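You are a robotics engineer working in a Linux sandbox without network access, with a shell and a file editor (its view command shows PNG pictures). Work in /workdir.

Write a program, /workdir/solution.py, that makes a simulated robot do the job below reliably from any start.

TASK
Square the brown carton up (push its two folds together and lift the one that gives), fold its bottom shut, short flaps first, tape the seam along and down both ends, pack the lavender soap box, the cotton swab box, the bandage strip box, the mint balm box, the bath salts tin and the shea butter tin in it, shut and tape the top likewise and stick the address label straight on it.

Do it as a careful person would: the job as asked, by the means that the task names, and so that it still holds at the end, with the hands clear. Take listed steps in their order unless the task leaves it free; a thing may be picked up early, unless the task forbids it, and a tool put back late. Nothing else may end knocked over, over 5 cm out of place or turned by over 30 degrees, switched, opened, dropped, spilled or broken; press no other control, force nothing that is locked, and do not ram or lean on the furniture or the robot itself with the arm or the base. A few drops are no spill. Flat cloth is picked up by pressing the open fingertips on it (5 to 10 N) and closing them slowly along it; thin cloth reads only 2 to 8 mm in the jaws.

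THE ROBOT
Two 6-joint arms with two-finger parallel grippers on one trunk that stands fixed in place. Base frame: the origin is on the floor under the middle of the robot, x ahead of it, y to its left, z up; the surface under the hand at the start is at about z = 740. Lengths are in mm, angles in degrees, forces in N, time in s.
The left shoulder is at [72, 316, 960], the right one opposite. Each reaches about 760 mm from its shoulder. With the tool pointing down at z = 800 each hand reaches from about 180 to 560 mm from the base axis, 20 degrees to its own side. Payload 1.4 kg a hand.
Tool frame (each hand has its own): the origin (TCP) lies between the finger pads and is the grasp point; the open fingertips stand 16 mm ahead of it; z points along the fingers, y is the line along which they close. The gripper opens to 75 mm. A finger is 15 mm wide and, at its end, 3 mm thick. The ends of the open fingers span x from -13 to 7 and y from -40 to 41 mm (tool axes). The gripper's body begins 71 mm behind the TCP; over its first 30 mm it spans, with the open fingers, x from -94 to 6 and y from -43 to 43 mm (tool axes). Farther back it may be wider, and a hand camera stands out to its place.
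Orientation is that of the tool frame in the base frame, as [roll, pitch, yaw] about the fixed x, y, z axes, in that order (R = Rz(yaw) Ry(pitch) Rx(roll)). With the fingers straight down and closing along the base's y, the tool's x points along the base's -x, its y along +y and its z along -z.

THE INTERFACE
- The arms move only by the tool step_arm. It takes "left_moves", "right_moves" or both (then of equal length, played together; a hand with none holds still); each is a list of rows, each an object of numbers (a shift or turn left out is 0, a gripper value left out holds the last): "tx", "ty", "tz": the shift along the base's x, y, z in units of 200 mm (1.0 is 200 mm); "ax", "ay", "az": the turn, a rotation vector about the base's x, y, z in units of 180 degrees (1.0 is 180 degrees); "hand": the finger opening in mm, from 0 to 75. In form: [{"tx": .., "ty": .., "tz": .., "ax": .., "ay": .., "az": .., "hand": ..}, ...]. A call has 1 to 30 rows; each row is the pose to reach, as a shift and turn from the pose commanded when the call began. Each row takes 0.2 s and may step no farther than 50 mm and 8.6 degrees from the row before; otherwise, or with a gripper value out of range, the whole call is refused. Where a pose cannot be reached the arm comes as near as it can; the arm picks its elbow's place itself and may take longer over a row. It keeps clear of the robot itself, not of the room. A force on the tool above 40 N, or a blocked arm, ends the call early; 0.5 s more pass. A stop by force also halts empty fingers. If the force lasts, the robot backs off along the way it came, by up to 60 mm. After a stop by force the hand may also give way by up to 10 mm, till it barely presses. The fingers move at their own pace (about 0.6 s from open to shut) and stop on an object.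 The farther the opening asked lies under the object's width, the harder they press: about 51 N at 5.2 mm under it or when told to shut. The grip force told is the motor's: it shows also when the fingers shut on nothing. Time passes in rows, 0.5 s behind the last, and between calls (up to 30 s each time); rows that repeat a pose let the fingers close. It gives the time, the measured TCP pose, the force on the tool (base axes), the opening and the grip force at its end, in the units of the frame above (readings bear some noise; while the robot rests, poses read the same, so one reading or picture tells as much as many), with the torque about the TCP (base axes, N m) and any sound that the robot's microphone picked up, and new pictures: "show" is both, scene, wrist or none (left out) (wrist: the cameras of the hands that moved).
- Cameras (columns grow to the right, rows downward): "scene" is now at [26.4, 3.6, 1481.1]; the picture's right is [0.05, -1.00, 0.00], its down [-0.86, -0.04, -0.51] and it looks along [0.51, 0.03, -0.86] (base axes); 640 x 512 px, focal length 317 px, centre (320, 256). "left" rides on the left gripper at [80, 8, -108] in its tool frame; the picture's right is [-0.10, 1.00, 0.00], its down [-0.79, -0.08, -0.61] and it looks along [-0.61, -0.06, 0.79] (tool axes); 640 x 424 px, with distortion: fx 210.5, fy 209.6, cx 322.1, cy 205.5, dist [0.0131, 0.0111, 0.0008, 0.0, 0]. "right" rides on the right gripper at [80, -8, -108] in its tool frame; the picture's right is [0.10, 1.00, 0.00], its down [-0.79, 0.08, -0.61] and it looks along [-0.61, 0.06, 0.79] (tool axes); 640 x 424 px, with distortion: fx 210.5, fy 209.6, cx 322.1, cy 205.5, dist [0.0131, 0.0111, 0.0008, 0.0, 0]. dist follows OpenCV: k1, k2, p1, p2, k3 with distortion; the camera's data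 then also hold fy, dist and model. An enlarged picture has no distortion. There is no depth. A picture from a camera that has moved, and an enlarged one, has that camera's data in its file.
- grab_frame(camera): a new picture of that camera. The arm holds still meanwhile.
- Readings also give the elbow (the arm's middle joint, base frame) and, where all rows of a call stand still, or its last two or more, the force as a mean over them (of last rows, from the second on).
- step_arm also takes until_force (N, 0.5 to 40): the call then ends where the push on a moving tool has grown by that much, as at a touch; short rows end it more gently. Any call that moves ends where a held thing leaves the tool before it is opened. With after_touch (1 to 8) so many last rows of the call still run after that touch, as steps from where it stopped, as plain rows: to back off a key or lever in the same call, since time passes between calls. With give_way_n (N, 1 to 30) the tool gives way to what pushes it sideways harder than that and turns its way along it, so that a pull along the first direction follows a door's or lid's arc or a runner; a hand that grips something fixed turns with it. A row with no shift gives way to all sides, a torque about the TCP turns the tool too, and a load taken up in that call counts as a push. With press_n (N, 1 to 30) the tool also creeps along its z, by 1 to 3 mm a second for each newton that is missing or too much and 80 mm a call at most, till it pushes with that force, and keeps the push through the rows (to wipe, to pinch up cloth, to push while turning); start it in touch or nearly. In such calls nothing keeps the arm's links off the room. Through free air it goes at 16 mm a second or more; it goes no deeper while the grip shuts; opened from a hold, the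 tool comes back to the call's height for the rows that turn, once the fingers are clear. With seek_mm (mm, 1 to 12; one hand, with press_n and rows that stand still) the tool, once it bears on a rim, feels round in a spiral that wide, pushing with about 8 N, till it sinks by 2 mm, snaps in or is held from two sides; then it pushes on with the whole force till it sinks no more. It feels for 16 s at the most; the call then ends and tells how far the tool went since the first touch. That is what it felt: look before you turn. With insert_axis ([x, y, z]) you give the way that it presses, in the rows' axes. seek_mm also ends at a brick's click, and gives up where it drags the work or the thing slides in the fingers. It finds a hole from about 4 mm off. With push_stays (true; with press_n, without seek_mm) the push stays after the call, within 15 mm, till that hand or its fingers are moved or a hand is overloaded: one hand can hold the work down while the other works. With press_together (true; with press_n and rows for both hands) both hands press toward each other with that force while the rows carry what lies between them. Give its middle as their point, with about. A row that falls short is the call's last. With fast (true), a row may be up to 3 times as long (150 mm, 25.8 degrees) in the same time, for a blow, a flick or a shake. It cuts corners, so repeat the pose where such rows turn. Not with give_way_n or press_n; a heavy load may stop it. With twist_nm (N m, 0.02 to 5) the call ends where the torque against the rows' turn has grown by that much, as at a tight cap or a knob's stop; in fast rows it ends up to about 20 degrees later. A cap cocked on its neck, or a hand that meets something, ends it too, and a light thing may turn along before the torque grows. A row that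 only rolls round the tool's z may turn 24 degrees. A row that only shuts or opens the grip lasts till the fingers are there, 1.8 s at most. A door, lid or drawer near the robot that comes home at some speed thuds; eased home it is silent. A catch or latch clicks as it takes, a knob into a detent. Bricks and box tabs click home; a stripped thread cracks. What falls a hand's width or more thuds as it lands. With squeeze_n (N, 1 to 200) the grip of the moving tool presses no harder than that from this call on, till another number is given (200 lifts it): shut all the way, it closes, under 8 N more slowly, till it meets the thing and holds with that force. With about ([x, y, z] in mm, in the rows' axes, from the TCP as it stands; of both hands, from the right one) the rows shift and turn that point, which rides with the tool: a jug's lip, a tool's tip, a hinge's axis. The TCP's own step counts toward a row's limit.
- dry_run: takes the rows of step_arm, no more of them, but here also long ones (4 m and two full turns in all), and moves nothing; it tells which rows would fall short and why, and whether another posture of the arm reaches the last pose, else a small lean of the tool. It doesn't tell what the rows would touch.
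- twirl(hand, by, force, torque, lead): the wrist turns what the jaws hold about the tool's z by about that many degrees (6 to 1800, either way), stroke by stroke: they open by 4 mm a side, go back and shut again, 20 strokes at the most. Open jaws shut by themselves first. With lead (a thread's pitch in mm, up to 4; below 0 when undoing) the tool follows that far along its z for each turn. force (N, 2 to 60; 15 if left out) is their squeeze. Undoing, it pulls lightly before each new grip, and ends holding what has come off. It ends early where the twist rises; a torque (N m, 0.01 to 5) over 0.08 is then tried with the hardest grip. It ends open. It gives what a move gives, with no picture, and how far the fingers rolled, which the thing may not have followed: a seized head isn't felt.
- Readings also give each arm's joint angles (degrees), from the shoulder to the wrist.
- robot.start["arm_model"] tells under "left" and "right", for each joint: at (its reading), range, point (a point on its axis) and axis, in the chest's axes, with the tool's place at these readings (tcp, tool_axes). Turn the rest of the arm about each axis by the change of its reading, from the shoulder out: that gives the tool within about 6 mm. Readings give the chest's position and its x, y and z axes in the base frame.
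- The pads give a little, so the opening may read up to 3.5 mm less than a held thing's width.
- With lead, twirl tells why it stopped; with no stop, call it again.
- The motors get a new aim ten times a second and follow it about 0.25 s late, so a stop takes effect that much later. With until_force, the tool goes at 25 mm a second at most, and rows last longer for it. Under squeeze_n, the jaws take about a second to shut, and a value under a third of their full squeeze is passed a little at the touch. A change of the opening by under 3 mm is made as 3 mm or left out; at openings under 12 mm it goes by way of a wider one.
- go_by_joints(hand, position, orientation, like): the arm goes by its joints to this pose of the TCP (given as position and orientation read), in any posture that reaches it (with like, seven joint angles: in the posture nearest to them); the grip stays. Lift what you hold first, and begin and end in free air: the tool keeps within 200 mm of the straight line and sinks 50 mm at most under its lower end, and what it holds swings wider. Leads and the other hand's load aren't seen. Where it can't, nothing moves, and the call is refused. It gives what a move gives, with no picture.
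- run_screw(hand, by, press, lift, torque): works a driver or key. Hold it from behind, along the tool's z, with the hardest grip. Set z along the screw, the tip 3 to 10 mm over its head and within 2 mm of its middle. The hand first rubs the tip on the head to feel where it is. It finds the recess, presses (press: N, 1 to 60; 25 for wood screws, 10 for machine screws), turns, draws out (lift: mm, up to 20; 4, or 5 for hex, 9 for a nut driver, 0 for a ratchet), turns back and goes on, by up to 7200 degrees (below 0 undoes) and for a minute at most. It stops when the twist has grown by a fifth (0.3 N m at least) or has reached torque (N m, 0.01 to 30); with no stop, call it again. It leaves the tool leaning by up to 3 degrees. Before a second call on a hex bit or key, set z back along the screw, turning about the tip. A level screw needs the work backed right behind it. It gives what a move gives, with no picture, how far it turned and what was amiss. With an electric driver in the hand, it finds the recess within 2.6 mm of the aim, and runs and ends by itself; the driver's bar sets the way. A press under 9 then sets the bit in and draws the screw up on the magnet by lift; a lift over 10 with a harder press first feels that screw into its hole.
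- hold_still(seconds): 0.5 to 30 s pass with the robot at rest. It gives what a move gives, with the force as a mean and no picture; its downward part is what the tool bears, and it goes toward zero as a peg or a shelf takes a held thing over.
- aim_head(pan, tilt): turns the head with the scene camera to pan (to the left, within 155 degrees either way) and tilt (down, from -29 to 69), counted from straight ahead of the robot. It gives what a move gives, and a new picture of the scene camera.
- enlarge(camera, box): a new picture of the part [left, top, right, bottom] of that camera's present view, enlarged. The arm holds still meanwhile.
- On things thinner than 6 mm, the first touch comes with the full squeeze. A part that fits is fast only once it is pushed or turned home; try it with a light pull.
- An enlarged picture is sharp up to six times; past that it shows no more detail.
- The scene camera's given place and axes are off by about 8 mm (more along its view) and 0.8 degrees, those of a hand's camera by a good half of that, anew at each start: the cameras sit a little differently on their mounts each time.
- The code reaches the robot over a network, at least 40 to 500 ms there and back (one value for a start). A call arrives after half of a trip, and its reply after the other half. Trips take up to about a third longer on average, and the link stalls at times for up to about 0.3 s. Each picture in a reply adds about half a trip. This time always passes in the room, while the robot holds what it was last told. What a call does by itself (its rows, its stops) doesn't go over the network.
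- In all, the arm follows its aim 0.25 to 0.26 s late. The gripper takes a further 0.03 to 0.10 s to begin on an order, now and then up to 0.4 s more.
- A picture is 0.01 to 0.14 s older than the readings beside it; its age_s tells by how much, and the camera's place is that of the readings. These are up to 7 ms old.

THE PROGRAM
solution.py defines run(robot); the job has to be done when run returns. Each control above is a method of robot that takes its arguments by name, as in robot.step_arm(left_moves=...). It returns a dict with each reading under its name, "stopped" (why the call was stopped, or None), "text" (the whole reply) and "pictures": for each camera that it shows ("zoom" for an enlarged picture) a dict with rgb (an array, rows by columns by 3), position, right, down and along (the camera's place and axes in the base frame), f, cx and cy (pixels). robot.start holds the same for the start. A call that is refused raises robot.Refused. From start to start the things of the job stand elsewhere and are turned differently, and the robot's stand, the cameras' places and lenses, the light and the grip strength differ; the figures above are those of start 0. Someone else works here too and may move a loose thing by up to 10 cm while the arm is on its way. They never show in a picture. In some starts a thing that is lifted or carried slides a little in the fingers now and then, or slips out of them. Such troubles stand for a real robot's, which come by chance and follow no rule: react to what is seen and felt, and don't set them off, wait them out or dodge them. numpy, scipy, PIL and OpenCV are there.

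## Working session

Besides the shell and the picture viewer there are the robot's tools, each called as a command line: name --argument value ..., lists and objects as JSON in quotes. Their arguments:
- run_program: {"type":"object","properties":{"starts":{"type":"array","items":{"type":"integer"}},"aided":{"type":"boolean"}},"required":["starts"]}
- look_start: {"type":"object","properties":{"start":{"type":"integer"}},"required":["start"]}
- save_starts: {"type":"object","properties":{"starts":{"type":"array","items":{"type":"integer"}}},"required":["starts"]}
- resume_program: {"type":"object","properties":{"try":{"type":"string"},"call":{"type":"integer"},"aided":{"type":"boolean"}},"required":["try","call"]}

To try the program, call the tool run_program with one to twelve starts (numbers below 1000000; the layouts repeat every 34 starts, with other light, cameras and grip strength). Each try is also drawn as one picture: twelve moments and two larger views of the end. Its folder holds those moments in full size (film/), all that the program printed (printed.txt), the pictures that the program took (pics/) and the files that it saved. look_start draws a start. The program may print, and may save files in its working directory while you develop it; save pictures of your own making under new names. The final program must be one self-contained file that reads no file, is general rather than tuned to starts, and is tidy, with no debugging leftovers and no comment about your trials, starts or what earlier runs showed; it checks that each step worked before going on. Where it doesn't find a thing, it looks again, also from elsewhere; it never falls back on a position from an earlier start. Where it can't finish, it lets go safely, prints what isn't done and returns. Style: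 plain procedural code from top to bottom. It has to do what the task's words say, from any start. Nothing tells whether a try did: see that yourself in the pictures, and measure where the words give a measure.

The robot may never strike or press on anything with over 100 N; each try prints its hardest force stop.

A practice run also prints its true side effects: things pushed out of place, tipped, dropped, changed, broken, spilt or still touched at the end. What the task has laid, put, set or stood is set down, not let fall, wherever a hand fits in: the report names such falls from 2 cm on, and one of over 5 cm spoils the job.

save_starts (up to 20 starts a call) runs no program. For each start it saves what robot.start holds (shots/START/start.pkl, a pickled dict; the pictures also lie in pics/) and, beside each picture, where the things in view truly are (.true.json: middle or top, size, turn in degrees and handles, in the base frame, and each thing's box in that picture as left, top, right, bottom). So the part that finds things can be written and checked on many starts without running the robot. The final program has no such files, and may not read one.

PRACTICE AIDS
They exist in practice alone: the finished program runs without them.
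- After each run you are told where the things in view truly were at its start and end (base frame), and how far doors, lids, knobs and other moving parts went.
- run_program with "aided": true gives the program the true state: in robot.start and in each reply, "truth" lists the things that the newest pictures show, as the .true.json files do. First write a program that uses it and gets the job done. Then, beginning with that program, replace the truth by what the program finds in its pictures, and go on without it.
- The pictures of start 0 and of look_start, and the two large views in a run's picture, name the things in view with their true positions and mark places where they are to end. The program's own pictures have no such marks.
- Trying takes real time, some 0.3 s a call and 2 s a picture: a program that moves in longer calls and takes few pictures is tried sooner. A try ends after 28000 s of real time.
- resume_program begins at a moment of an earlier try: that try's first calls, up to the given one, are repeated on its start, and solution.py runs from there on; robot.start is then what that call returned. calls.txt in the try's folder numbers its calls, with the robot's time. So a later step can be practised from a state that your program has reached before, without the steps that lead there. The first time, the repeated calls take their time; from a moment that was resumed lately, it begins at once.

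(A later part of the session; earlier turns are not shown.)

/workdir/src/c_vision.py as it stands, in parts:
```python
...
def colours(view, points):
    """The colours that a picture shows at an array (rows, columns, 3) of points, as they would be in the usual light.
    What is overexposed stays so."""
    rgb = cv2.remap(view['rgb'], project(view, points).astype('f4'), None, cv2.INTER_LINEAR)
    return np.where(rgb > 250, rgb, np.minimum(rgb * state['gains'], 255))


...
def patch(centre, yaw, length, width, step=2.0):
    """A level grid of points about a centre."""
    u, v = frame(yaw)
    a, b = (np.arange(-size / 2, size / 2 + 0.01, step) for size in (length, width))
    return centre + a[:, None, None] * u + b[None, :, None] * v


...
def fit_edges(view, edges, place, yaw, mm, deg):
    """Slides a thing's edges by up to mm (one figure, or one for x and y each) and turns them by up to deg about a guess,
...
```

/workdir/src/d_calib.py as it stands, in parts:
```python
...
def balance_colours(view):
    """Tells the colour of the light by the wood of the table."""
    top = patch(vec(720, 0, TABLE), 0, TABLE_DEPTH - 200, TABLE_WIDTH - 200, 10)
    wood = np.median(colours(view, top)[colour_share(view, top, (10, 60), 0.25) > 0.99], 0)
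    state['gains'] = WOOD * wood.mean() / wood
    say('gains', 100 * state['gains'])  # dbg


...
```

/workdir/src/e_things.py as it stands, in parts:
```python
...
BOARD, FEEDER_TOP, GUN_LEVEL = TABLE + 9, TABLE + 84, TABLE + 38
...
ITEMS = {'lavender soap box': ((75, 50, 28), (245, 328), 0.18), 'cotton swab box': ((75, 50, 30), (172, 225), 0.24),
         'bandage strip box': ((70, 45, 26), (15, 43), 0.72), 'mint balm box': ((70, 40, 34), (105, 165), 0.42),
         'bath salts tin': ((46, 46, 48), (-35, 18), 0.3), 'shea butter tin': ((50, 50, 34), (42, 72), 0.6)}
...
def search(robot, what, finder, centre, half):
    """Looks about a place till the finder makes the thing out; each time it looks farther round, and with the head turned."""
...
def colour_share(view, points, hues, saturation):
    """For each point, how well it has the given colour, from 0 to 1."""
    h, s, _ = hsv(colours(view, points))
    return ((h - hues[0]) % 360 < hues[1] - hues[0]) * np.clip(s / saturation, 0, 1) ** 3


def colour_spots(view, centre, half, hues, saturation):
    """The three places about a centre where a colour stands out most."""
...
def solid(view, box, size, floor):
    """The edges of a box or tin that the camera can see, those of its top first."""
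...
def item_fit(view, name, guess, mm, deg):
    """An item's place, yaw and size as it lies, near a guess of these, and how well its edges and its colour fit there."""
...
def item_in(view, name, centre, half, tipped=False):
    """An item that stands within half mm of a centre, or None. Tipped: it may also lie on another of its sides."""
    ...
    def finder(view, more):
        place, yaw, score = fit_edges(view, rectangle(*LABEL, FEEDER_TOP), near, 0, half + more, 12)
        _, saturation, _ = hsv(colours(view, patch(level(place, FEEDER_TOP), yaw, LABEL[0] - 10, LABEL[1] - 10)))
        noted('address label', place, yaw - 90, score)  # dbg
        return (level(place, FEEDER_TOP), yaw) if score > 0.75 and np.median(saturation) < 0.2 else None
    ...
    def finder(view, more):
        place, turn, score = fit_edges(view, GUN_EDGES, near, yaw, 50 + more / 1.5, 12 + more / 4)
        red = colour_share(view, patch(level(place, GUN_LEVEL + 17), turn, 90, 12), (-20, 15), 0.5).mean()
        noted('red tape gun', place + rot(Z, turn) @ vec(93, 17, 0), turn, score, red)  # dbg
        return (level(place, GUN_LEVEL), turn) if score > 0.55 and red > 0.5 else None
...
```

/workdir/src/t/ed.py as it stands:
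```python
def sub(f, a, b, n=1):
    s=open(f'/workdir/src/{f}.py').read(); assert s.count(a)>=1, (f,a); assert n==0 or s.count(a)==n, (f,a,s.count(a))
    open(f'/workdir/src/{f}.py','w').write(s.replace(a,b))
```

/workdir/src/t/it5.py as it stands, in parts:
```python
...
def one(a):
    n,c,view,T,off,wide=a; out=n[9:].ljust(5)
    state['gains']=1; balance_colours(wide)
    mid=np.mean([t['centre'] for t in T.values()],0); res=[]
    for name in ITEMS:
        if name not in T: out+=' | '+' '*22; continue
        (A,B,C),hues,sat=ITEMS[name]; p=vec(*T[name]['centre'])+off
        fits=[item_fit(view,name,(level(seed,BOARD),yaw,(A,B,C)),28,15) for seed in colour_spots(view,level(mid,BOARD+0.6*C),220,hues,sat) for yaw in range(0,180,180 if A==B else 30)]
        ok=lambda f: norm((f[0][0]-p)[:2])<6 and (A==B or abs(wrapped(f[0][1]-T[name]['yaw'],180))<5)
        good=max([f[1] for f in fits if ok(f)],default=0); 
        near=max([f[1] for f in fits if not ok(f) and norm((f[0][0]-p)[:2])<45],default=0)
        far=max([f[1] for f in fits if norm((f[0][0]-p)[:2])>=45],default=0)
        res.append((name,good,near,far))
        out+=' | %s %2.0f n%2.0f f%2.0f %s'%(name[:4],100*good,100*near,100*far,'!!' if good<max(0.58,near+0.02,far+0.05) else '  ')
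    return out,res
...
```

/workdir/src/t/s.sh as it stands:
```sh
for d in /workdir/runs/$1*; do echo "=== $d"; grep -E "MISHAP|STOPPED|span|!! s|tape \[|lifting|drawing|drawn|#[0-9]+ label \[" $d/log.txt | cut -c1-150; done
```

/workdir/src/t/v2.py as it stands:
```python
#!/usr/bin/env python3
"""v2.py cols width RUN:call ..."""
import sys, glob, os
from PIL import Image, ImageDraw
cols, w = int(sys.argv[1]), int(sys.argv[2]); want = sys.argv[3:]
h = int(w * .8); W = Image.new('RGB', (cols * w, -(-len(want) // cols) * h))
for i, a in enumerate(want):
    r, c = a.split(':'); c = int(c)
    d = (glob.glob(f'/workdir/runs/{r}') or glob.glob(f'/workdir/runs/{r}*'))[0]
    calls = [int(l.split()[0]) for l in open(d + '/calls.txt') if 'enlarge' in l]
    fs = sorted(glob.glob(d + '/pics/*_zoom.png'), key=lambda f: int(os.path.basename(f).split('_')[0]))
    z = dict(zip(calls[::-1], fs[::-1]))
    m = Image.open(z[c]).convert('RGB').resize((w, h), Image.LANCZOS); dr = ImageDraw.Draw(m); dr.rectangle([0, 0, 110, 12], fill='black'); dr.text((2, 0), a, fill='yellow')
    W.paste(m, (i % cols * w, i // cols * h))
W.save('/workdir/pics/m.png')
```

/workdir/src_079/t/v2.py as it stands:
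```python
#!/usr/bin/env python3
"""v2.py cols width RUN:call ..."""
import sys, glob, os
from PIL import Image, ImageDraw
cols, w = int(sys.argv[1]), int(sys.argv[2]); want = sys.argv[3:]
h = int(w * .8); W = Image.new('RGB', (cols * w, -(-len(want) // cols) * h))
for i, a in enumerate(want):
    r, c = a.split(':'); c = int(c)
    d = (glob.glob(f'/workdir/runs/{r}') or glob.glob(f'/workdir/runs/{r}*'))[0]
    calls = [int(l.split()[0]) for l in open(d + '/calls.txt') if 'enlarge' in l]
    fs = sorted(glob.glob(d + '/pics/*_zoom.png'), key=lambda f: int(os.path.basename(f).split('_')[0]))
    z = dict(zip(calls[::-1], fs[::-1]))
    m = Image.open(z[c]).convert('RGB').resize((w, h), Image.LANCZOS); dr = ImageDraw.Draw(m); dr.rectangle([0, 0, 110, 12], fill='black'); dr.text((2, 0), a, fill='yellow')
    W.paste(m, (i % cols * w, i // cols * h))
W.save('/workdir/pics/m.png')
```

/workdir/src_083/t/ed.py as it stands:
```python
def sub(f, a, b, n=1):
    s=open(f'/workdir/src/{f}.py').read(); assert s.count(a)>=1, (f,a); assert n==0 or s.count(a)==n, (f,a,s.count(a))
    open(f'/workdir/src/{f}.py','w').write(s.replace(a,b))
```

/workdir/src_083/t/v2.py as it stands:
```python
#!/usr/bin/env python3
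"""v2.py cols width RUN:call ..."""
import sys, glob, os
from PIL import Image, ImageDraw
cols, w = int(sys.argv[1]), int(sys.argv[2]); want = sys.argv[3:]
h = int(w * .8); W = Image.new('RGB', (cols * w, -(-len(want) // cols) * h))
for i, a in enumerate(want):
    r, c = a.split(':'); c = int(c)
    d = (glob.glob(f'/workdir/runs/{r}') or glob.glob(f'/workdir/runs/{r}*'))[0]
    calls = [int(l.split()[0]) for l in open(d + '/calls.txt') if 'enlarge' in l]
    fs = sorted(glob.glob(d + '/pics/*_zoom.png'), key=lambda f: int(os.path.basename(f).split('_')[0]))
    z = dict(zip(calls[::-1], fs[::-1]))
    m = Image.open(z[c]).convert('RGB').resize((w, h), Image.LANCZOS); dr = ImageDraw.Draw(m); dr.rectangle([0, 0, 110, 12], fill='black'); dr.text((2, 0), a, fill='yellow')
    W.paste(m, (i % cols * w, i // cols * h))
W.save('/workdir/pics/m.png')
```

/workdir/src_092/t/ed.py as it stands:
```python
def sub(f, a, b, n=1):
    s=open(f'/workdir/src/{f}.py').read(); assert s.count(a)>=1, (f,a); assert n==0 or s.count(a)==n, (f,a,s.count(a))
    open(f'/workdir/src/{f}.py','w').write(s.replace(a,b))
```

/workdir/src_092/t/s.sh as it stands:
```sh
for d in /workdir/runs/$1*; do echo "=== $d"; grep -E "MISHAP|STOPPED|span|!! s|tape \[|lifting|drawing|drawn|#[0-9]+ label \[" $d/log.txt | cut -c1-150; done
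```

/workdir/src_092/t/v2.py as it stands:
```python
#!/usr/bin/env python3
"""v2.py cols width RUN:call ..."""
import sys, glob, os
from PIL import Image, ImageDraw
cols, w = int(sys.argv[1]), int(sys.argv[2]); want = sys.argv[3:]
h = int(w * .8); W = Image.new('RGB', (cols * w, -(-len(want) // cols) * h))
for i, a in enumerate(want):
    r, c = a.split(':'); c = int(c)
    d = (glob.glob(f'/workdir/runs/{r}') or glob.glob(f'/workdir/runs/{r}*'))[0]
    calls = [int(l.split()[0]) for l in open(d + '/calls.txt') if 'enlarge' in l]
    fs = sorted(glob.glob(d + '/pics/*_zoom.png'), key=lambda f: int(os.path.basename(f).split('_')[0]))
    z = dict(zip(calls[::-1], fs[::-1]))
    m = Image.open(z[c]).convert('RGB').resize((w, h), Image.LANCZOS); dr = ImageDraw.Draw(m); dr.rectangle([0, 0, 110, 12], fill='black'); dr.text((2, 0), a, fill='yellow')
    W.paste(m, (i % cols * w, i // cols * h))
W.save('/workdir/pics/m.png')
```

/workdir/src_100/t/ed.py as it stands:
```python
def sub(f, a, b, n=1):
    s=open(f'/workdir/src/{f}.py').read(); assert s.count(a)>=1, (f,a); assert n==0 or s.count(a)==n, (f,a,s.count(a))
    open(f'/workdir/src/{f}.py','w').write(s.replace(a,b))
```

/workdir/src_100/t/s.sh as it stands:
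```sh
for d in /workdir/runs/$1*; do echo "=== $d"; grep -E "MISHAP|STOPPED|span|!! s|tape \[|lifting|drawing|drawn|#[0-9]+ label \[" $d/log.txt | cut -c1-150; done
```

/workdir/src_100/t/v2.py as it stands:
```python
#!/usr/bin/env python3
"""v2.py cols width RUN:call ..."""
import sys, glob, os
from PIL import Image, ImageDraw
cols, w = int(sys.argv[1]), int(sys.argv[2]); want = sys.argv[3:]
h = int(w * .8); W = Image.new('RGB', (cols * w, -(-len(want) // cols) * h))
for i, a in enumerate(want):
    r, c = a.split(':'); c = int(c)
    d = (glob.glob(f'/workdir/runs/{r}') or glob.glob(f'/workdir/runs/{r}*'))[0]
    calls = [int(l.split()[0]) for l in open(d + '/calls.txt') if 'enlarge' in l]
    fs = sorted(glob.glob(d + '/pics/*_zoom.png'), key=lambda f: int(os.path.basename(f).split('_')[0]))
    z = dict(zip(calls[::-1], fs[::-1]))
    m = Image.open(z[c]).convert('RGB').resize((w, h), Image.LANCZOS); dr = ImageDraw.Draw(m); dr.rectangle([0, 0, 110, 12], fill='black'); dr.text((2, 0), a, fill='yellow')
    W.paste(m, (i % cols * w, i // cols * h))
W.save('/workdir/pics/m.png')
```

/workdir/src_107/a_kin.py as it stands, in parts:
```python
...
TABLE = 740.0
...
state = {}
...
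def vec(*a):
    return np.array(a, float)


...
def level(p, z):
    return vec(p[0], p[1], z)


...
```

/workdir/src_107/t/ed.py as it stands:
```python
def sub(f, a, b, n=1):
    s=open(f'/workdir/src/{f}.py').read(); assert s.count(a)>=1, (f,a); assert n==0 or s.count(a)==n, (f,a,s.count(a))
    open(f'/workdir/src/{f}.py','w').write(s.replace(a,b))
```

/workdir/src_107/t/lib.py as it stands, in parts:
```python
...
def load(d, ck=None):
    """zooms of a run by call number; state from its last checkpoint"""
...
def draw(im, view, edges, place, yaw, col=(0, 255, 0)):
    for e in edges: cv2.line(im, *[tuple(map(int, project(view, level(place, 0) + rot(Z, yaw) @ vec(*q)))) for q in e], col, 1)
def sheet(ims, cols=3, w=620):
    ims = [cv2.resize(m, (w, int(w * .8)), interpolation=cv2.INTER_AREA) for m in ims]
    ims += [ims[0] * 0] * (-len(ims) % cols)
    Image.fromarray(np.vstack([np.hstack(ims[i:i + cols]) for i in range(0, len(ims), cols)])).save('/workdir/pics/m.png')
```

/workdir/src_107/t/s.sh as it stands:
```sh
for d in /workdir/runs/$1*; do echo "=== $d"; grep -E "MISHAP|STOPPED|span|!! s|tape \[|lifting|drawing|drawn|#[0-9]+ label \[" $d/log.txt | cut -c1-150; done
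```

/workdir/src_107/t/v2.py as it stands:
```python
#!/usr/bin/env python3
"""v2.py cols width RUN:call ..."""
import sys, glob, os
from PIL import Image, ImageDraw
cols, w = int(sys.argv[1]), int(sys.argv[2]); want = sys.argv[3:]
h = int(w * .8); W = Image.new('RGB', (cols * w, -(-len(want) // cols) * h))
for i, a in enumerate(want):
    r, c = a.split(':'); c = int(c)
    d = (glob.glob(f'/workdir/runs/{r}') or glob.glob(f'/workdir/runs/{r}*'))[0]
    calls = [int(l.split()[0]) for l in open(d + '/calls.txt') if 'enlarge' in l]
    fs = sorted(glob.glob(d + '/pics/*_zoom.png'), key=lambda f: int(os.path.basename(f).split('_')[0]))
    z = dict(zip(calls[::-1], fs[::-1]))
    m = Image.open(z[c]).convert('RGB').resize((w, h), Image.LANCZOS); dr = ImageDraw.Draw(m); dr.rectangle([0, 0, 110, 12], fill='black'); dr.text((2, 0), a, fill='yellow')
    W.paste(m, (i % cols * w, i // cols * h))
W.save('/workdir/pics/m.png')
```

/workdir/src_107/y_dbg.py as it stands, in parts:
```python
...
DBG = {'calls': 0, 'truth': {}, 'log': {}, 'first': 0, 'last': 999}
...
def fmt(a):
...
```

```bash
cd /workdir/src/t; cat > it6.py <<'EOF'
exec(open('/workdir/src/t/lib.py').read())
S=pickle.load(open('/tmp/itemset.pkl','rb'))
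DBG['out']=open('/dev/null','w')
ims=[]
for n,c,view,T,off,wide in S:
    k=n.split('start')[1]
    if k not in ('3108','150','167','108'): continue
    state['gains']=1; balance_colours(wide)
    mid=np.mean([t['centre'] for t in T.values()],0); im=view['rgb'].copy()
    for name in ('cotton swab box','lavender soap box'):
        (A,B,C),hues,sat=ITEMS[name]; p=vec(*T[name]['centre'])+off
        g=(level(p,BOARD),T[name]['yaw'],(A,B,C))
        e=fit_edges(view,solid(view,g,g[2],BOARD),*g[:2],5,3)
        f=item_fit(view,name,g,5,3)
        seeds=colour_spots(view,level(mid,BOARD+0.6*C),220,hues,sat)
        print(k,name[:4],'gains',fmt(100*state['gains']),'edge %.2f'%e[2],'with colour %.2f'%f[1],fmt((f[0][0]-p)[:2]),'seeds',[fmt((s-p)[:2].round()) for s in seeds])
        draw(im,view,solid(view,g,g[2],BOARD),e[0],e[1],(255,0,0))
    ims.append(im)
sheet(ims,2,640)
EOF
python3 it6.py
```

```text
108 cott gains [105.3 96.4 96.1] edge 0.70 with colour 0.58 [0.2 0.7] seeds ['[-33 1]']
108 lave gains [105.3 96.4 96.1] edge 0.70 with colour 0.70 [-0.2 0.7] seeds ['[-23 8]']
150 cott gains [102.3 99 97.4] edge 0.67 with colour 0.52 [0 -0.5] seeds ['[-39 -1]', '[21 -27]']
150 lave gains [102.3 99 97.4] edge 0.72 with colour 0.72 [0 -0.9] seeds ['[-29 4]', '[17 2]']
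167 cott gains [104 99.9 93.3] edge 0.76 with colour 0.63 [0.5 -0.9] seeds ['[-13 -35]']
167 lave gains [104 99.9 93.3] edge 0.74 with colour 0.74 [1.2 -0.2] seeds ['[-7 -9]']
3108 cott gains [106.4 96.9 93.8] edge 0.66 with colour 0.00 [0.7 -0.2] seeds ['[-39 1]']
3108 lave gains [106.4 96.9 93.8] edge 0.70 with colour 0.70 [0.5 -0.9] seeds ['[-35 4]']
```

```bash
cd /workdir/src/t; cat > e4.py <<'EOF'
from ed import sub
sub('e_things', '''    """An item's place, yaw and size as it lies, near a guess of these, and how well its edges and its colour fit there."""
''', '''    """An item's place, yaw and size as it lies, near a guess of these, and how well its edges and its colour fit there.
    Parts that are washed out by the light tell nothing of the colour."""
''')
sub('e_things', '''    share = np.mean([colour_share(view, patch(level(place, floor + h * size[2]), yaw, 0.7 * size[0], 0.7 * size[1]), hues, saturation)
                     for h in (0.2, 0.9)])
''', '''    body = np.vstack([patch(level(place, floor + h * size[2]), yaw, 0.85 * size[0], 0.85 * size[1]) for h in (0.1, 0.9)])
    share = np.average(colour_share(view, body, hues, saturation), weights=0.05 + (np.median(colours(view, body), 2) < 245))
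''')
sub('e_things', '''(level(seed, BOARD), yaw, size), 28, 15)
            for seed in colour_spots(view, level(centre, BOARD + 0.6 * c), half, hues, saturation)''', '''(level(seed, BOARD), yaw, size), 32, 15)
            for seed in colour_spots(view, level(centre, BOARD + 0.2 * c), half, hues, saturation)''')
EOF
python3 e4.py; sed -i 's/yaw,(A,B,C)),28,15)/yaw,(A,B,C)),32,15)/; s/BOARD+0.6\*C/BOARD+0.2*C/' it5.py; time python3 it5.py
cat > v_bright.py <<'EOF'
def _b(v,g): return {**v,'rgb':np.clip(v['rgb']*g,0,255).astype('u1')}
def _g(a):
    top=patch(vec(720,0,TABLE),0,660,996,10); state['gains']=1
    w=np.median(colours(a[5],top)[colour_share(a[5],top,(10,60),0.25)>0.99],0)
    return TARGET/w
import os
TARGET=vec(*map(float,os.environ['WOODC'].split(',')))
S=[(a[0],a[1],_b(a[2],_g(a)),a[3],a[4],_b(a[5],_g(a))) for a in S[::2]]
EOF
echo bright; WOODC=262,212,148 python3 it5.py v_bright.py; echo warm; WOODC=255,170,100 python3 it5.py v_bright.py;  echo cold; WOODC=215,195,146 python3 it5.py v_bright.py; echo dark; WOODC=135,105,70 python3 it5.py v_bright.py
```

```text
108   | lave 70 n54 f 0    | cott 70 n51 f 0    | band 77 n53 f48    | mint 73 n55 f 0    | bath 57 n 0 f42 !! | shea 54 n 0 f 0 !!
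168   | lave 77 n58 f 0    | cott 73 n56 f 0    | band 79 n57 f44    | mint 77 n55 f 0    | bath 61 n 0 f31    | shea 58 n 0 f 0 !!
lave good [0.7  0.7  0.73] far [0.  0.  0.5] gap [0.27 0.7 ]
cott good [0.65 0.68 0.74] far [0.   0.42 0.49] gap [0.29 0.32]
band good [0.69 0.71 0.79] far [0.39 0.53 0.66] gap [0.16 0.25]
mint good [0.68 0.7  0.76] far [0. 0. 0.] gap [0.68 0.7 ]
bath good [0.57 0.59 0.63] far [0.   0.39 0.42] gap [0.15 0.22]
shea good [0.54 0.6  0.67] far [0.   0.49 0.53] gap [0.11 0.14]
bright
5     | lave 68 n51 f 0    | cott 72 n54 f 0    | band 77 n53 f40    | mint 71 n57 f 0    | bath 58 n 0 f 0 !! | shea 63 n 0 f40   
108   | lave 70 n54 f 0    | cott 61 n50 f 0    | band 76 n53 f48    | mint 73 n52 f 0    | bath 57 n 0 f42 !! | shea 51 n 0 f40 !!
12    | lave 70 n55 f 0    | cott 69 n60 f34    | band 74 n63 f37    | mint 75 n60 f 0    | bath 57 n 0 f34 !! | shea 62 n 0 f30   
143   | lave 73 n60 f 0    | cott 71 n57 f41    | band 75 n67 f45    | mint 75 n64 f 0    | bath 57 n 0 f 0 !! | shea 60 n 0 f30   
150   | lave 71 n53 f 0    | cott 67 n50 f 0    | band 77 n48 f43    | mint 72 n49 f 0    | bath 61 n 0 f29    | shea 47 n 0 f16 !!
153   | lave 71 n51 f 0    | cott 66 n53 f44    | band 75 n50 f48    | mint 74 n53 f 0    | bath 57 n 0 f 0 !! | shea 62 n 0 f24   
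159   | lave 78 n58 f 0    | cott 71 n50 f 0    | band 81 n56 f51    | mint 78 n52 f 0    | bath 58 n 0 f 0 !! | shea 61 n 0 f55   
166   | lave 69 n52 f 0    | cott 70 n54 f 0    | band 76 n55 f39    | mint 68 n52 f 0    | bath 55 n 0 f 0 !! | shea 58 n 0 f30   
168   | lave 76 n57 f 0    | cott 71 n55 f 0    | band 78 n56 f44    | mint 76 n55 f 0    | bath 58 n 0 f31    | shea 56 n 0 f19 !!
3015  | lave 75 n57 f 0    | cott 72 n51 f 0    | band 80 n59 f49    | mint 75 n51 f 0    | bath 61 n 0 f42    | shea 58 n 0 f15 !!
3108  | lave 64 n45 f 0    | cott 54 n40 f 0 !! | band 71 n49 f43    | mint 72 n48 f 0    | bath 59 n 0 f31    | shea 60 n 0 f19   
3133  | lave 69 n49 f 0    | cott 71 n53 f 0    | band 76 n50 f34    | mint 71 n55 f 0    | bath 58 n 0 f 0 !! | shea 64 n 0 f17   
lave good [0.64 0.68 0.73] far [0.   0.27 0.43] gap [0.25 0.45]
cott good [0.54 0.61 0.71] far [0.   0.49 0.53] gap [0.15 0.2 ]
band good [0.71 0.73 0.78] far [0.43 0.52 0.55] gap [0.24 0.27]
mint good [0.68 0.7  0.75] far [0.   0.   0.42] gap [0.27 0.69]
bath good [0.55 0.57 0.6 ] far [0.   0.41 0.42] gap [0.15 0.19]
shea good [0.47 0.52 0.63] far [0.27 0.46 0.55] gap [0.06 0.13]
warm
108   | lave  0 n33 f 0 !! | cott  0 n41 f 0 !! | band 76 n52 f49    | mint 72 n53 f 0    | bath 57 n 0 f42 !! | shea 46 n 0 f 0 !!
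150   | lave 57 n46 f 0 !! | cott 52 n40 f 0 !! | band 76 n48 f37    | mint 72 n49 f 0    | bath 61 n 0 f37    | shea 59 n 0 f 0   
168   | lave 77 n58 f 0    | cott 73 n56 f 0    | band 77 n56 f45    | mint 77 n54 f 0    | bath 60 n 0 f42    | shea 57 n 0 f46 !!
3108  | lave 56 n40 f 0 !! | cott 50 n37 f 0 !! | band 75 n49 f43    | mint 71 n48 f 0    | bath 58 n 0 f35    | shea 52 n 0 f 0 !!
lave good [0.   0.56 0.74] far [0. 0. 0.] gap [0.   0.56]
cott good [0.   0.51 0.74] far [0.   0.   0.41] gap [0.   0.38]
band good [0.7  0.72 0.78] far [0.43 0.54 0.56] gap [0.24 0.25]
mint good [0.7  0.7  0.76] far [0. 0. 0.] gap [0.7 0.7]
bath good [0.57 0.58 0.62] far [0.33 0.42 0.45] gap [0.15 0.16]
shea good [0.46 0.53 0.65] far [0.47 0.55 0.55] gap [0.09 0.11]
cold
108   | lave 70 n55 f34    | cott 73 n55 f 0    | band 70 n53 f47    | mint 73 n54 f 0    | bath 57 n 0 f34 !! | shea 56 n 0 f40 !!
163   | lave 71 n50 f 0    | cott  0 n51 f42 !! | band 79 n52 f35    | mint 75 n52 f 0    | bath 64 n 0 f 0    | shea 66 n 0 f19   
166   | lave 70 n53 f 0    | cott 71 n56 f 0    | band 78 n56 f33    | mint 70 n53 f 0    | bath 58 n 0 f 0 !! | shea 62 n 0 f 0   
168   | lave 76 n58 f 0    | cott 72 n55 f 0    | band 79 n56 f44    | mint 77 n55 f 0    | bath 59 n 0 f 0    | shea 58 n 0 f38 !!
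3108  | lave 64 n48 f 0    | cott 53 n39 f 0 !! | band 69 n49 f33    | mint 71 n49 f 0    | bath 59 n 0 f34    | shea 62 n 0 f40   
lave good [0.64 0.68 0.73] far [0.   0.23 0.34] gap [0.36 0.46]
cott good [0.   0.56 0.72] far [0.   0.53 0.57] gap [-0.42  0.13]
band good [0.69 0.7  0.78] far [0.39 0.52 0.55] gap [0.22 0.23]
mint good [0.7  0.7  0.76] far [0. 0. 0.] gap [0.7 0.7]
bath good [0.57 0.58 0.61] far [0.   0.39 0.4 ] gap [0.21 0.23]
shea good [0.56 0.58 0.65] far [0.4  0.54 0.56] gap [0.1  0.12]
dark
108   | lave 69 n53 f 0    | cott 56 n46 f 0 !! | band 73 n51 f46    | mint 71 n52 f 0    | bath 56 n 0 f41 !! | shea 57 n 0 f39 !!
150   | lave 70 n52 f 0    | cott 53 n40 f 0 !! | band 71 n47 f35    | mint 71 n48 f 0    | bath 60 n 0 f 0    | shea 60 n 0 f37   
168   | lave 76 n58 f 0    | cott 72 n55 f 0    | band 78 n56 f44    | mint 76 n54 f 0    | bath 60 n 0 f30    | shea 57 n 0 f 0 !!
3108  | lave 58 n43 f 0 !! | cott 51 n37 f 0 !! | band 70 n48 f30    | mint 70 n47 f 0    | bath 57 n 0 f34 !! | shea 60 n 0 f39   
lave good [0.58 0.69 0.73] far [0.   0.   0.35] gap [0.36 0.6 ]
cott good [0.51 0.54 0.74] far [0.   0.44 0.48] gap [0.29 0.3 ]
band good [0.68 0.69 0.78] far [0.39 0.47 0.53] gap [0.25 0.28]
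mint good [0.69 0.69 0.75] far [0.   0.   0.36] gap [0.39 0.69]
bath good [0.56 0.58 0.62] far [0.   0.4  0.41] gap [0.15 0.2 ]
shea good [0.57 0.58 0.66] far [0.   0.44 0.46] gap [0.15 0.18]
real	0m52.895s
user	1m31.367s
sys	0m6.876s
```

```bash
cd /workdir/src/t; cat > e5.py <<'EOF'
from ed import sub
sub('e_things', "def item_in(view, name, centre, half, tipped=False):", "def item_in(view, name, centre, half, tipped=False, leeway=0):")
sub('e_things', "return box if score > (0.52 if a == b else 0.56) else None", "return box if score + leeway > (0.52 if a == b else 0.56) else None")
sub('e_things', '''    return search(robot, 'the ' + name, lambda view, more: item_in(view, name, near, half + more, tipped), level(near, BOARD + 30), half + 40)
''', '''    def finder(view, more):
        return item_in(view, name, near, half + more, tipped, more / 2500)
    return search(robot, 'the ' + name, finder, level(near, BOARD + 30), half + 40)
''')
EOF
python3 e5.py; cd /workdir; python3 src/mk.py; grep -l "drawing" runs/*/log.txt | tr '\n' ' '; grep -h -A7 "drawing" runs/086_start1/log.txt runs/1*/log.txt | grep -E "drawing|on  |drawn  |saw [a-z]" | cut -c1-140 | head -30
```

```text
runs/086_start1/log.txt runs/087_start1/log.txt runs/106_start150/log.txt #271 drawing bandage strip box 15 -6 -113 [558.3 483.6 749]
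#274 drawn  | l p[543 477 778] e[-0 -3 -2] a[-0 0 0] F[6 2 -2] g0
#278   saw bandage strip box [583.7 499.7] 106.2 score 0.59 err [4.7 8.7] 0.2
#278 drawing bandage strip box 15 -6 90 [568 448.3 749]
#281 drawn  | l p[565 442 783] e[4 4 1] a[1 -1 -0] F[6 2 0] g0
#285   saw bandage strip box [533.7 465.9] 94.4 score 0.58 err [-2.3 -1.1] -0.6
#287   saw bandage strip box [533.9 466.1] 94.9 score 0.63 err [-2.1 -0.9] -0.1
#298 drawing lavender soap box 33 5.05 113 [532.2 476.2 749]
#301 drawn  | l p[500 466 773] e[-2 0 -2] a[0 0 0] F[3 1 -2] g0
#305   saw lavender soap box [664.8 524.4] 102.7 score 0.46 err [7.8 12.4] -2.3
#325 drawing lavender soap box 28 -6 113 [558.3 483.6 749]
#328 drawn  | l p[538 477 796] e[-2 0 -2] a[0 1 -0] F[4 1 -2] g0
#332   saw lavender soap box [618.5 501.1] 105.0 score 0.67 [75 50 28] err [-1.5 -1.9] 0.0
#332 drawing lavender soap box 15 5.09 113 [532.2 476.2 749]
#335 drawn  | l p[505 467 782] e[-2 0 -1] a[0 1 -0] F[4 1 -2] g0
#339   saw lavender soap box [588.4 503.4] 104.4 score 0.41 err [6.4 11.4] -0.6
#371 drawing mint balm box 15 0 -113 [558.3 483.6 749]
#374 drawn  | l p[541 486 788] e[-1 -2 -2] a[-1 0 0] F[5 2 -0] g0
#378   saw mint balm box [594.2 437] 89.9 score 0.64 err [-1.8 -1] -1.1
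#380   saw mint balm box [594.2 436.5] 90.1 score 0.55 err [-1.8 -1.5] -0.9
#354 drawing lavender soap box 30 0 [534.1 264.1 749]
#356 on  | l p[514 293 791] e[6 -1 6] a[-0 -2 -0] F[1 0 9] g25
#358 drawn  | l p[524 264 792] e[1 11 3] a[3 -0 0] F[-5 2 5] g25
#363   saw lavender soap box [528 287.1] -7.8 score 0.72 [75 50 28] err [-3 -1.9] 0.2
#363 drawing lavender soap box 30 60 [498.2 271.2 749]
#365 on  | l p[557 309 790] e[7 2 7] a[1 -2 0] F[-2 -0 5] g0
#367 drawn  | l p[532 292 789] e[20 5 10] a[1 -5 -0] F[4 2 4] g0
#372   saw lavender soap box [504.7 273.1] -7.7 score 0.69 [75 50 28] err [-3.3 -2.9] 0.3
```

run_program --starts '[2041,3108]' --aided true

```text
start 2041: the program ran to its end; ended at 1326 s after 546 calls; force stops 0; side effects: none; picture: runs/118_start2041/film.png
truly, at the start (base frame, mm): brown carton middle [471.0, 85.0, 742.0], turned -90.0 degrees; lavender soap box middle [694.0, 523.0, 763.0], turned -75.0 degrees; brown carton inside top [428.0, 85.0, 818.0], turned -90.0 degrees; cotton swab box middle [724.0, 417.0, 764.0], turned -75.0 degrees; bandage strip box middle [612.0, 500.0, 762.0], turned -75.0 degrees; mint balm box middle [642.0, 394.0, 766.0], turned -75.0 degrees; bath salts tin middle [535.0, 479.0, 773.0], turned -75.0 degrees; shea butter tin middle [564.0, 373.0, 766.0], turned -75.0 degrees; address label middle [530.0, -398.0, 824.0], turned -90.0 degrees; brown carton back bottom flap middle [384.0, -65.0, 751.0], turned to 0.0 degrees (shut 90.0, open 0.0); brown carton front bottom flap middle [384.0, 85.0, 742.0], turned to 0.0 degrees (shut 90.0, open 0.0); brown carton left bottom flap middle [388.0, 120.0, 748.0], turned to 0.0 degrees (shut 90.0, open 0.0); brown carton back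 wall middle [470.0, -65.0, 751.0], turned to 178.0 degrees (shut 90.0, open 0.0); brown carton left wall middle [471.0, 120.0, 748.0], turned to 2.0 degrees (shut 90.0, open 0.0); brown carton back top flap middle [557.0, -65.0, 751.0], turned to 0.0 degrees (shut 90.0, open 0.0); brown carton front top flap middle [557.0, 85.0, 742.0], turned to 0.0 degrees (shut 90.0, open 0.0)
truly, at the end (base frame, mm): brown carton middle [468.0, 19.0, 790.0], turned -127.0 degrees; lavender soap box middle [478.0, 92.0, 761.0], turned -122.0 degrees; brown carton inside top [407.0, 66.0, 748.0], turned -127.0 degrees; cotton swab box middle [721.0, 418.0, 764.0], turned -74.0 degrees; bandage strip box middle [398.0, -22.0, 760.0], turned 55.0 degrees; mint balm box middle [352.0, 22.0, 764.0], turned -126.0 degrees; bath salts tin middle [441.0, 39.0, 768.0], turned -113.0 degrees; shea butter tin middle [547.0, 377.0, 766.0], turned -65.0 degrees; address label middle [530.0, -398.0, 824.0], turned -90.0 degrees; red tape gun middle [397.0, -343.0, 778.0], turned -89.0 degrees; label feeder middle [556.0, -398.0, 786.0], turned -90.0 degrees
truly, parts that move: brown carton back bottom flap turns from 90 (shut) to 0 (open) degrees: 0 at the start, -10.5 to 90.3 on the way, 90.1 at the end; brown carton front bottom flap turns from 90 (shut) to 0 (open) degrees: 0 at the start, -0.9 to 90.3 on the way, 90.1 at the end; brown carton left bottom flap turns from 90 (shut) to 0 (open) degrees: 0 at the start, 0 to 111.9 on the way, 89.8 at the end; brown carton back wall turns from 90 (shut) to 0 (open) degrees: 178 at the start, 45 to 178 on the way, 92.4 at the end; brown carton left wall turns from 90 (shut) to 0 (open) degrees: 2 at the start, 2 to 135 on the way, 87.6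 at the end; brown carton back top flap turns from 90 (shut) to 0 (open) degrees: 0 at the start, -1.3 to 0.8 on the way, 0.4 at the end; brown carton front top flap turns from 90 (shut) to 0 (open) degrees: 0 at the start, -10.5 to 3.3 on the way, 0.3 at the end; brown carton left top flap turns from 90 (shut) to 0 (open) degrees: 0 at the start, -0.3 to 4.1 on the way, -0.3 at the end
Stopped at packing: the cotton swab box, the shea butter tin could not be packed. Not done: packing, bringing it back, folding the top shut, taping the top, putting the tape gun back, sticking the label on.

start 3108: the program ran to its end; ended at 1400 s after 596 calls; force stops 0; side effects: none; picture: runs/118_start3108/film.png
truly, at the start (base frame, mm): brown carton middle [517.0, 58.0, 742.0], turned -66.0 degrees; lavender soap box middle [537.0, 267.0, 763.0], turned 169.0 degrees; brown carton inside top [479.0, 41.0, 818.0], turned -66.0 degrees; cotton swab box middle [429.0, 288.0, 764.0], turned 169.0 degrees; bandage strip box middle [554.0, 350.0, 762.0], turned 169.0 degrees; mint balm box middle [446.0, 372.0, 766.0], turned 169.0 degrees; bath salts tin middle [569.0, 428.0, 773.0], turned 169.0 degrees; shea butter tin middle [462.0, 450.0, 766.0], turned 169.0 degrees; address label middle [565.0, -434.0, 824.0], turned -88.0 degrees; brown carton left bottom flap middle [428.0, 56.0, 748.0], turned to 0.0 degrees (shut 90.0, open 0.0); brown carton front bottom flap middle [438.0, 23.0, 742.0], turned to 0.0 degrees (shut 90.0, open 0.0); brown carton back bottom flap middle [499.0, -114.0, 751.0], turned to 0.0 degrees (shut 90.0, open 0.0); brown carton left wall middle [503.0, 90.0, 748.0], turned to 2.0 degrees (shut 90.0, open 0.0);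 brown carton back wall middle [578.0, -79.0, 751.0], turned to 178.0 degrees (shut 90.0, open 0.0); brown carton left top flap middle [578.0, 123.0, 748.0], turned to 0.0 degrees (shut 90.0, open 0.0); brown carton front top flap middle [596.0, 93.0, 742.0], turned to 0.0 degrees (shut 90.0, open 0.0)
truly, at the end (base frame, mm): brown carton middle [536.0, -58.0, 790.0], turned -120.0 degrees; lavender soap box middle [473.0, -102.0, 761.0], turned 61.0 degrees; brown carton inside top [469.0, -20.0, 748.0], turned -120.0 degrees; cotton swab box middle [538.0, 22.0, 762.0], turned -117.0 degrees; bandage strip box middle [416.0, -75.0, 760.0], turned 61.0 degrees; mint balm box middle [486.0, 51.0, 764.0], turned -119.0 degrees; bath salts tin middle [511.0, -42.0, 767.0], turned 149.0 degrees; shea butter tin middle [450.0, -16.0, 761.0], turned 49.0 degrees; address label middle [444.0, 2.0, 840.0], turned -29.0 degrees; toiletries work board middle [501.0, 366.0, 744.0], turned 169.0 degrees
truly, parts that move: brown carton left bottom flap turns from 90 (shut) to 0 (open) degrees: 0 at the start, 0 to 113.5 on the way, 89.7 at the end; brown carton front bottom flap turns from 90 (shut) to 0 (open) degrees: 0 at the start, -0.9 to 90.3 on the way, 90 at the end; brown carton back bottom flap turns from 90 (shut) to 0 (open) degrees: 0 at the start, -10.8 to 90.3 on the way, 90 at the end; brown carton left wall turns from 90 (shut) to 0 (open) degrees: 2 at the start, 2 to 135 on the way, 87.5 at the end; brown carton back wall turns from 90 (shut) to 0 (open) degrees: 178 at the start, 45 to 178 on the way, 92.5 at the end; brown carton left top flap turns from 90 (shut) to 0 (open) degrees: 0 at the start, 0 to 109.8 on the way, 89.9 at the end; brown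 carton front top flap turns from 90 (shut) to 0 (open) degrees: 0 at the start, -10.2 to 90.3 on the way, 90.2 at the end; brown carton back top flap turns from 90 (shut) to 0 (open) degrees: 0 at the start, -1 to 90.3 on the way, 90.3 at the end
Mishap: the bath salts tin has been moved.
```

```bash
cd /workdir; grep -E "drawing|on  |drawn  |saw [a-z]|lifting|packing" runs/118_start2041/log.txt | sed -n '10,52p' | cut -c1-130; grep errors runs/118_start2041/log.txt; sh src/t/s.sh 118_start3108
```

```text
#64   saw flat [472.7 8.2] -89.8 score 0.94 err [1.7 0.2] 0.2
#72   saw flat [491.9 27] -91.0 score 0.97 err [4.2 -0] 0.0
#89   saw tube [486.9 -28.9] -91.4 score 1.05 0.63 err [-0.1 3.1] 0.6
#163   saw red tape gun [504.7 -272.4] -0.8 score 0.73 0.97
#182   saw red tape gun [400.6 -348.5] -88.7 score 0.71 1.00 err [-0.4 -2.5] 1.3
#264   saw one end shut [431.9 15.8] -87.3 score 0.98 0.78 0.68 err [-1.1 -1.9] 0.7
#276 == stage 7 packing t=627
#277   saw lavender soap box [693.9 521.7] 105.6 score 0.72 err [-0.1 -1.3] 0.6
#278   saw cotton swab box [723.9 415.7] 105.5 score 0.70 err [-0.1 -1.3] 0.5
#279   saw bandage strip box [612.1 499.1] 105.6 score 0.74 err [0.1 -0.9] 0.6
#280   saw mint balm box [641.6 393.3] 105.7 score 0.74 err [-0.4 -0.7] 0.7
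#281   saw bath salts tin [533.9 476.7] 0.0 score 0.65 err [-1.1 -2.3] 75.0
#282   saw shea butter tin [563.4 371.6] 0.0 score 0.67 err [-0.6 -1.4] 75.0
#282 packing bath salts tin 0 -80.00
#284   saw bath salts tin [536.9 479.7] 0.0 score 0.50 err [1.9 0.7] 75.0
#295 drawing bandage strip box 30 60 [560 484.2 749]
#297 on  | l p[628 503 790] e[7 5 11] a[1 -2 0] F[-5 -2 7] g0
#299 drawn  | l p[579 491 790] e[22 9 14] a[2 -5 -1] F[6 1 4] g0
#304   saw bandage strip box [586.7 492.2] 106.8 score 0.72 [70 45 26] err [-0.3 -0.8] -0.2
#304 drawing bandage strip box 30 0 [560 484.2 749]
#306 on  | l p[603 496 791] e[7 2 9] a[1 -2 -0] F[2 1 9] g26
#308 drawn  | l p[581 491 790] e[24 9 13] a[2 -6 -0] F[6 2 5] g26
#313   saw bandage strip box [576.1 488.4] 107.6 score 0.72 [70 45 26] err [0.1 -0.6] 0.6
#313 packing bandage strip box 35 115.85
#315   saw bandage strip box [575.9 488.2] 108.1 score 0.65 err [-0.1 -0.8] 1.1
#335 drawing lavender soap box 50 60 [533.9 476.7 749]
#337 on  | l p[711 525 791] e[12 5 21] a[2 -4 -0] F[-3 -1 6] g0
#339 drawn  | l p[530 476 767] e[-2 1 -2] a[0 1 -0] F[3 2 -3] g0
#344   saw lavender soap box [692.2 521.2] 106.1 score 0.71 [75 50 28] err [0.2 -0.8] 0.1
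#344 drawing lavender soap box 45 90 [533.9 476.7 749]
#346 on  | l p[710 526 790] e[13 6 18] a[2 -4 -0] F[6 1 4] g0
#348 drawn  | l p[550 481 788] e[18 5 18] a[2 -5 -1] F[4 2 2] g0
#353   saw lavender soap box [532.1 476.6] 106.7 score 0.47 [75 50 28] err [-0.9 -0.4] -0.3
#362   saw lavender soap box [533.2 476.7] 107.2 score 0.69 [75 50 28] err [0.2 -0.3] 0.2
#370 packing lavender soap box 35 111.39
#372   saw lavender soap box [532.4 476.2] 106.7 score 0.57 err [-0.6 -0.8] -0.3
#383 drawing mint balm box 30 60 [560 484.2 749]
#385 on  | l p[660 361 799] e[7 3 11] a[1 -2 0] F[-9 -1 7] g0
#387 drawn  | l p[582 456 798] e[18 -2 10] a[0 -4 -1] F[5 -1 3] g0
#392   saw mint balm box [599.1 444.4] 106.9 score 0.67 [70 40 34] err [0.1 -0.6] -0.1
#392 drawing mint balm box 30 0 [569.8 448.9 749]
#394 on  | l p[614 437 798] e[6 1 9] a[0 -2 -0] F[-7 -2 7] g26
#396 drawn  | l p[592 444 799] e[25 1 12] a[1 -6 -0] F[6 -1 5] g26
#52 errors [-10.6 3.1 5 -0.5 0.7 -1.1] [-0 0.9 -0.2 -1.9 -0.2 -2 0.8 0.5 -2.9 -0.1 -1.3 0 0.7] [0.5 1 0.3 -0.1 1.4 -1.4 2.8 -0.7 -2.9 0 -1.4 0 0.6] [607.3 300.3 1158.5] 26 [10 11] 21
=== /workdir/runs/118_start3108
#83   span 362.46 366
#86   span 312.33 310
#254   tape [68.9 62.4 52.4 45.4 60 68]
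#359 MISHAP the bath salts tin has been moved
#521   tape [63.5 60.4 56.9 33.3 57.1 68.6]
#594 label [444 2 840] y-29.0 t0 c[536 -58 790] y-120.0 t90 
```

```bash
cd /workdir; grep -E "drawing|on  |drawn  |saw [a-z]|lifting|packing" runs/118_start2041/log.txt | sed -n '53,72p' | cut -c1-130; grep -n "drawing cotton" runs/118_start2041/log.txt | head -3; c=$(grep -m1 "drawing cotton" runs/118_start2041/log.txt | sed -E 's/#([0-9]+).*/\1/'); python3 src/t/v2.py 3 520 118_start2041:338 118_start2041:347 118_start2041:$((c+3)); sed -n "$((c-1)),$((c+10))p" runs/118_start2041/calls.txt
```

```text
#401   saw mint balm box [588.5 447.8] 108.1 score 0.68 [70 40 34] err [-0.5 -0.2] 0.1
#401 packing mint balm box 35 -80.16
#403   saw mint balm box [588 447.3] 109.5 score 0.63 err [-1 -0.7] 1.5
#414 drawing cotton swab box 50 90 [533.9 476.7 749]
#416 on  | l p[744 403 790] e[12 2 19] a[1 -4 0] F[-8 1 6] g0
#418 drawn  | l p[533 466 769] e[-2 -0 -2] a[-0 0 0] F[3 0 -2] g0
#423   saw cotton swab box [722 415.8] 105.0 score 0.66 [75 50 30] err [-1 -1.2] 0.0
#423 drawing cotton swab box 50 90 [533.9 476.7 749]
#425 on  | l p[741 404 790] e[11 3 20] a[1 -4 -0] F[-5 -1 6] g0
#427 drawn  | l p[533 466 769] e[-2 -0 -2] a[0 1 0] F[3 0 -2] g0
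#432   saw cotton swab box [721.6 415.8] 105.6 score 0.66 [75 50 30] err [-0.4 -1.2] 0.6
#432 drawing cotton swab box 50 90 [533.9 476.7 749]
#434 on  | l p[741 402 791] e[11 2 20] a[1 -4 0] F[-1 0 6] g0
#436 drawn  | l p[534 465 769] e[-1 -1 -2] a[-0 1 0] F[2 0 -2] g0
#441   saw cotton swab box [721.2 416.2] 104.4 score 0.67 [75 50 30] err [0.2 -0.8] -0.6
#441 drawing cotton swab box 50 -60 [533.9 476.7 749]
#443 on  | l p[741 404 792] e[13 1 20] a[0 -5 0] F[-4 -1 6] g0
#445 drawn  | l p[536 466 772] e[-1 0 -1] a[0 0 0] F[2 1 -2] g0
#450   saw cotton swab box [721.3 416.2] 104.4 score 0.67 [75 50 30] err [-0.7 -0.8] -1.6
#450 drawing cotton swab box 50 -60 [533.9 476.7 749]
243:#414 drawing cotton swab box 50 90 [533.9 476.7 749]
251:#423 drawing cotton swab box 50 90 [533.9 476.7 749]
259:#432 drawing cotton swab box 50 90 [533.9 476.7 749]
413 977.3 s step_arm
414 977.6 s enlarge
415 983.6 s step_arm
416 986.3 s step_arm
417 986.6 s enlarge
418 993.2 s step_arm
419 993.5 s enlarge
420 995.5 s step_arm
421 999.5 s step_arm
422 999.8 s enlarge
423 1000.8 s enlarge
424 1007.9 s step_arm
```

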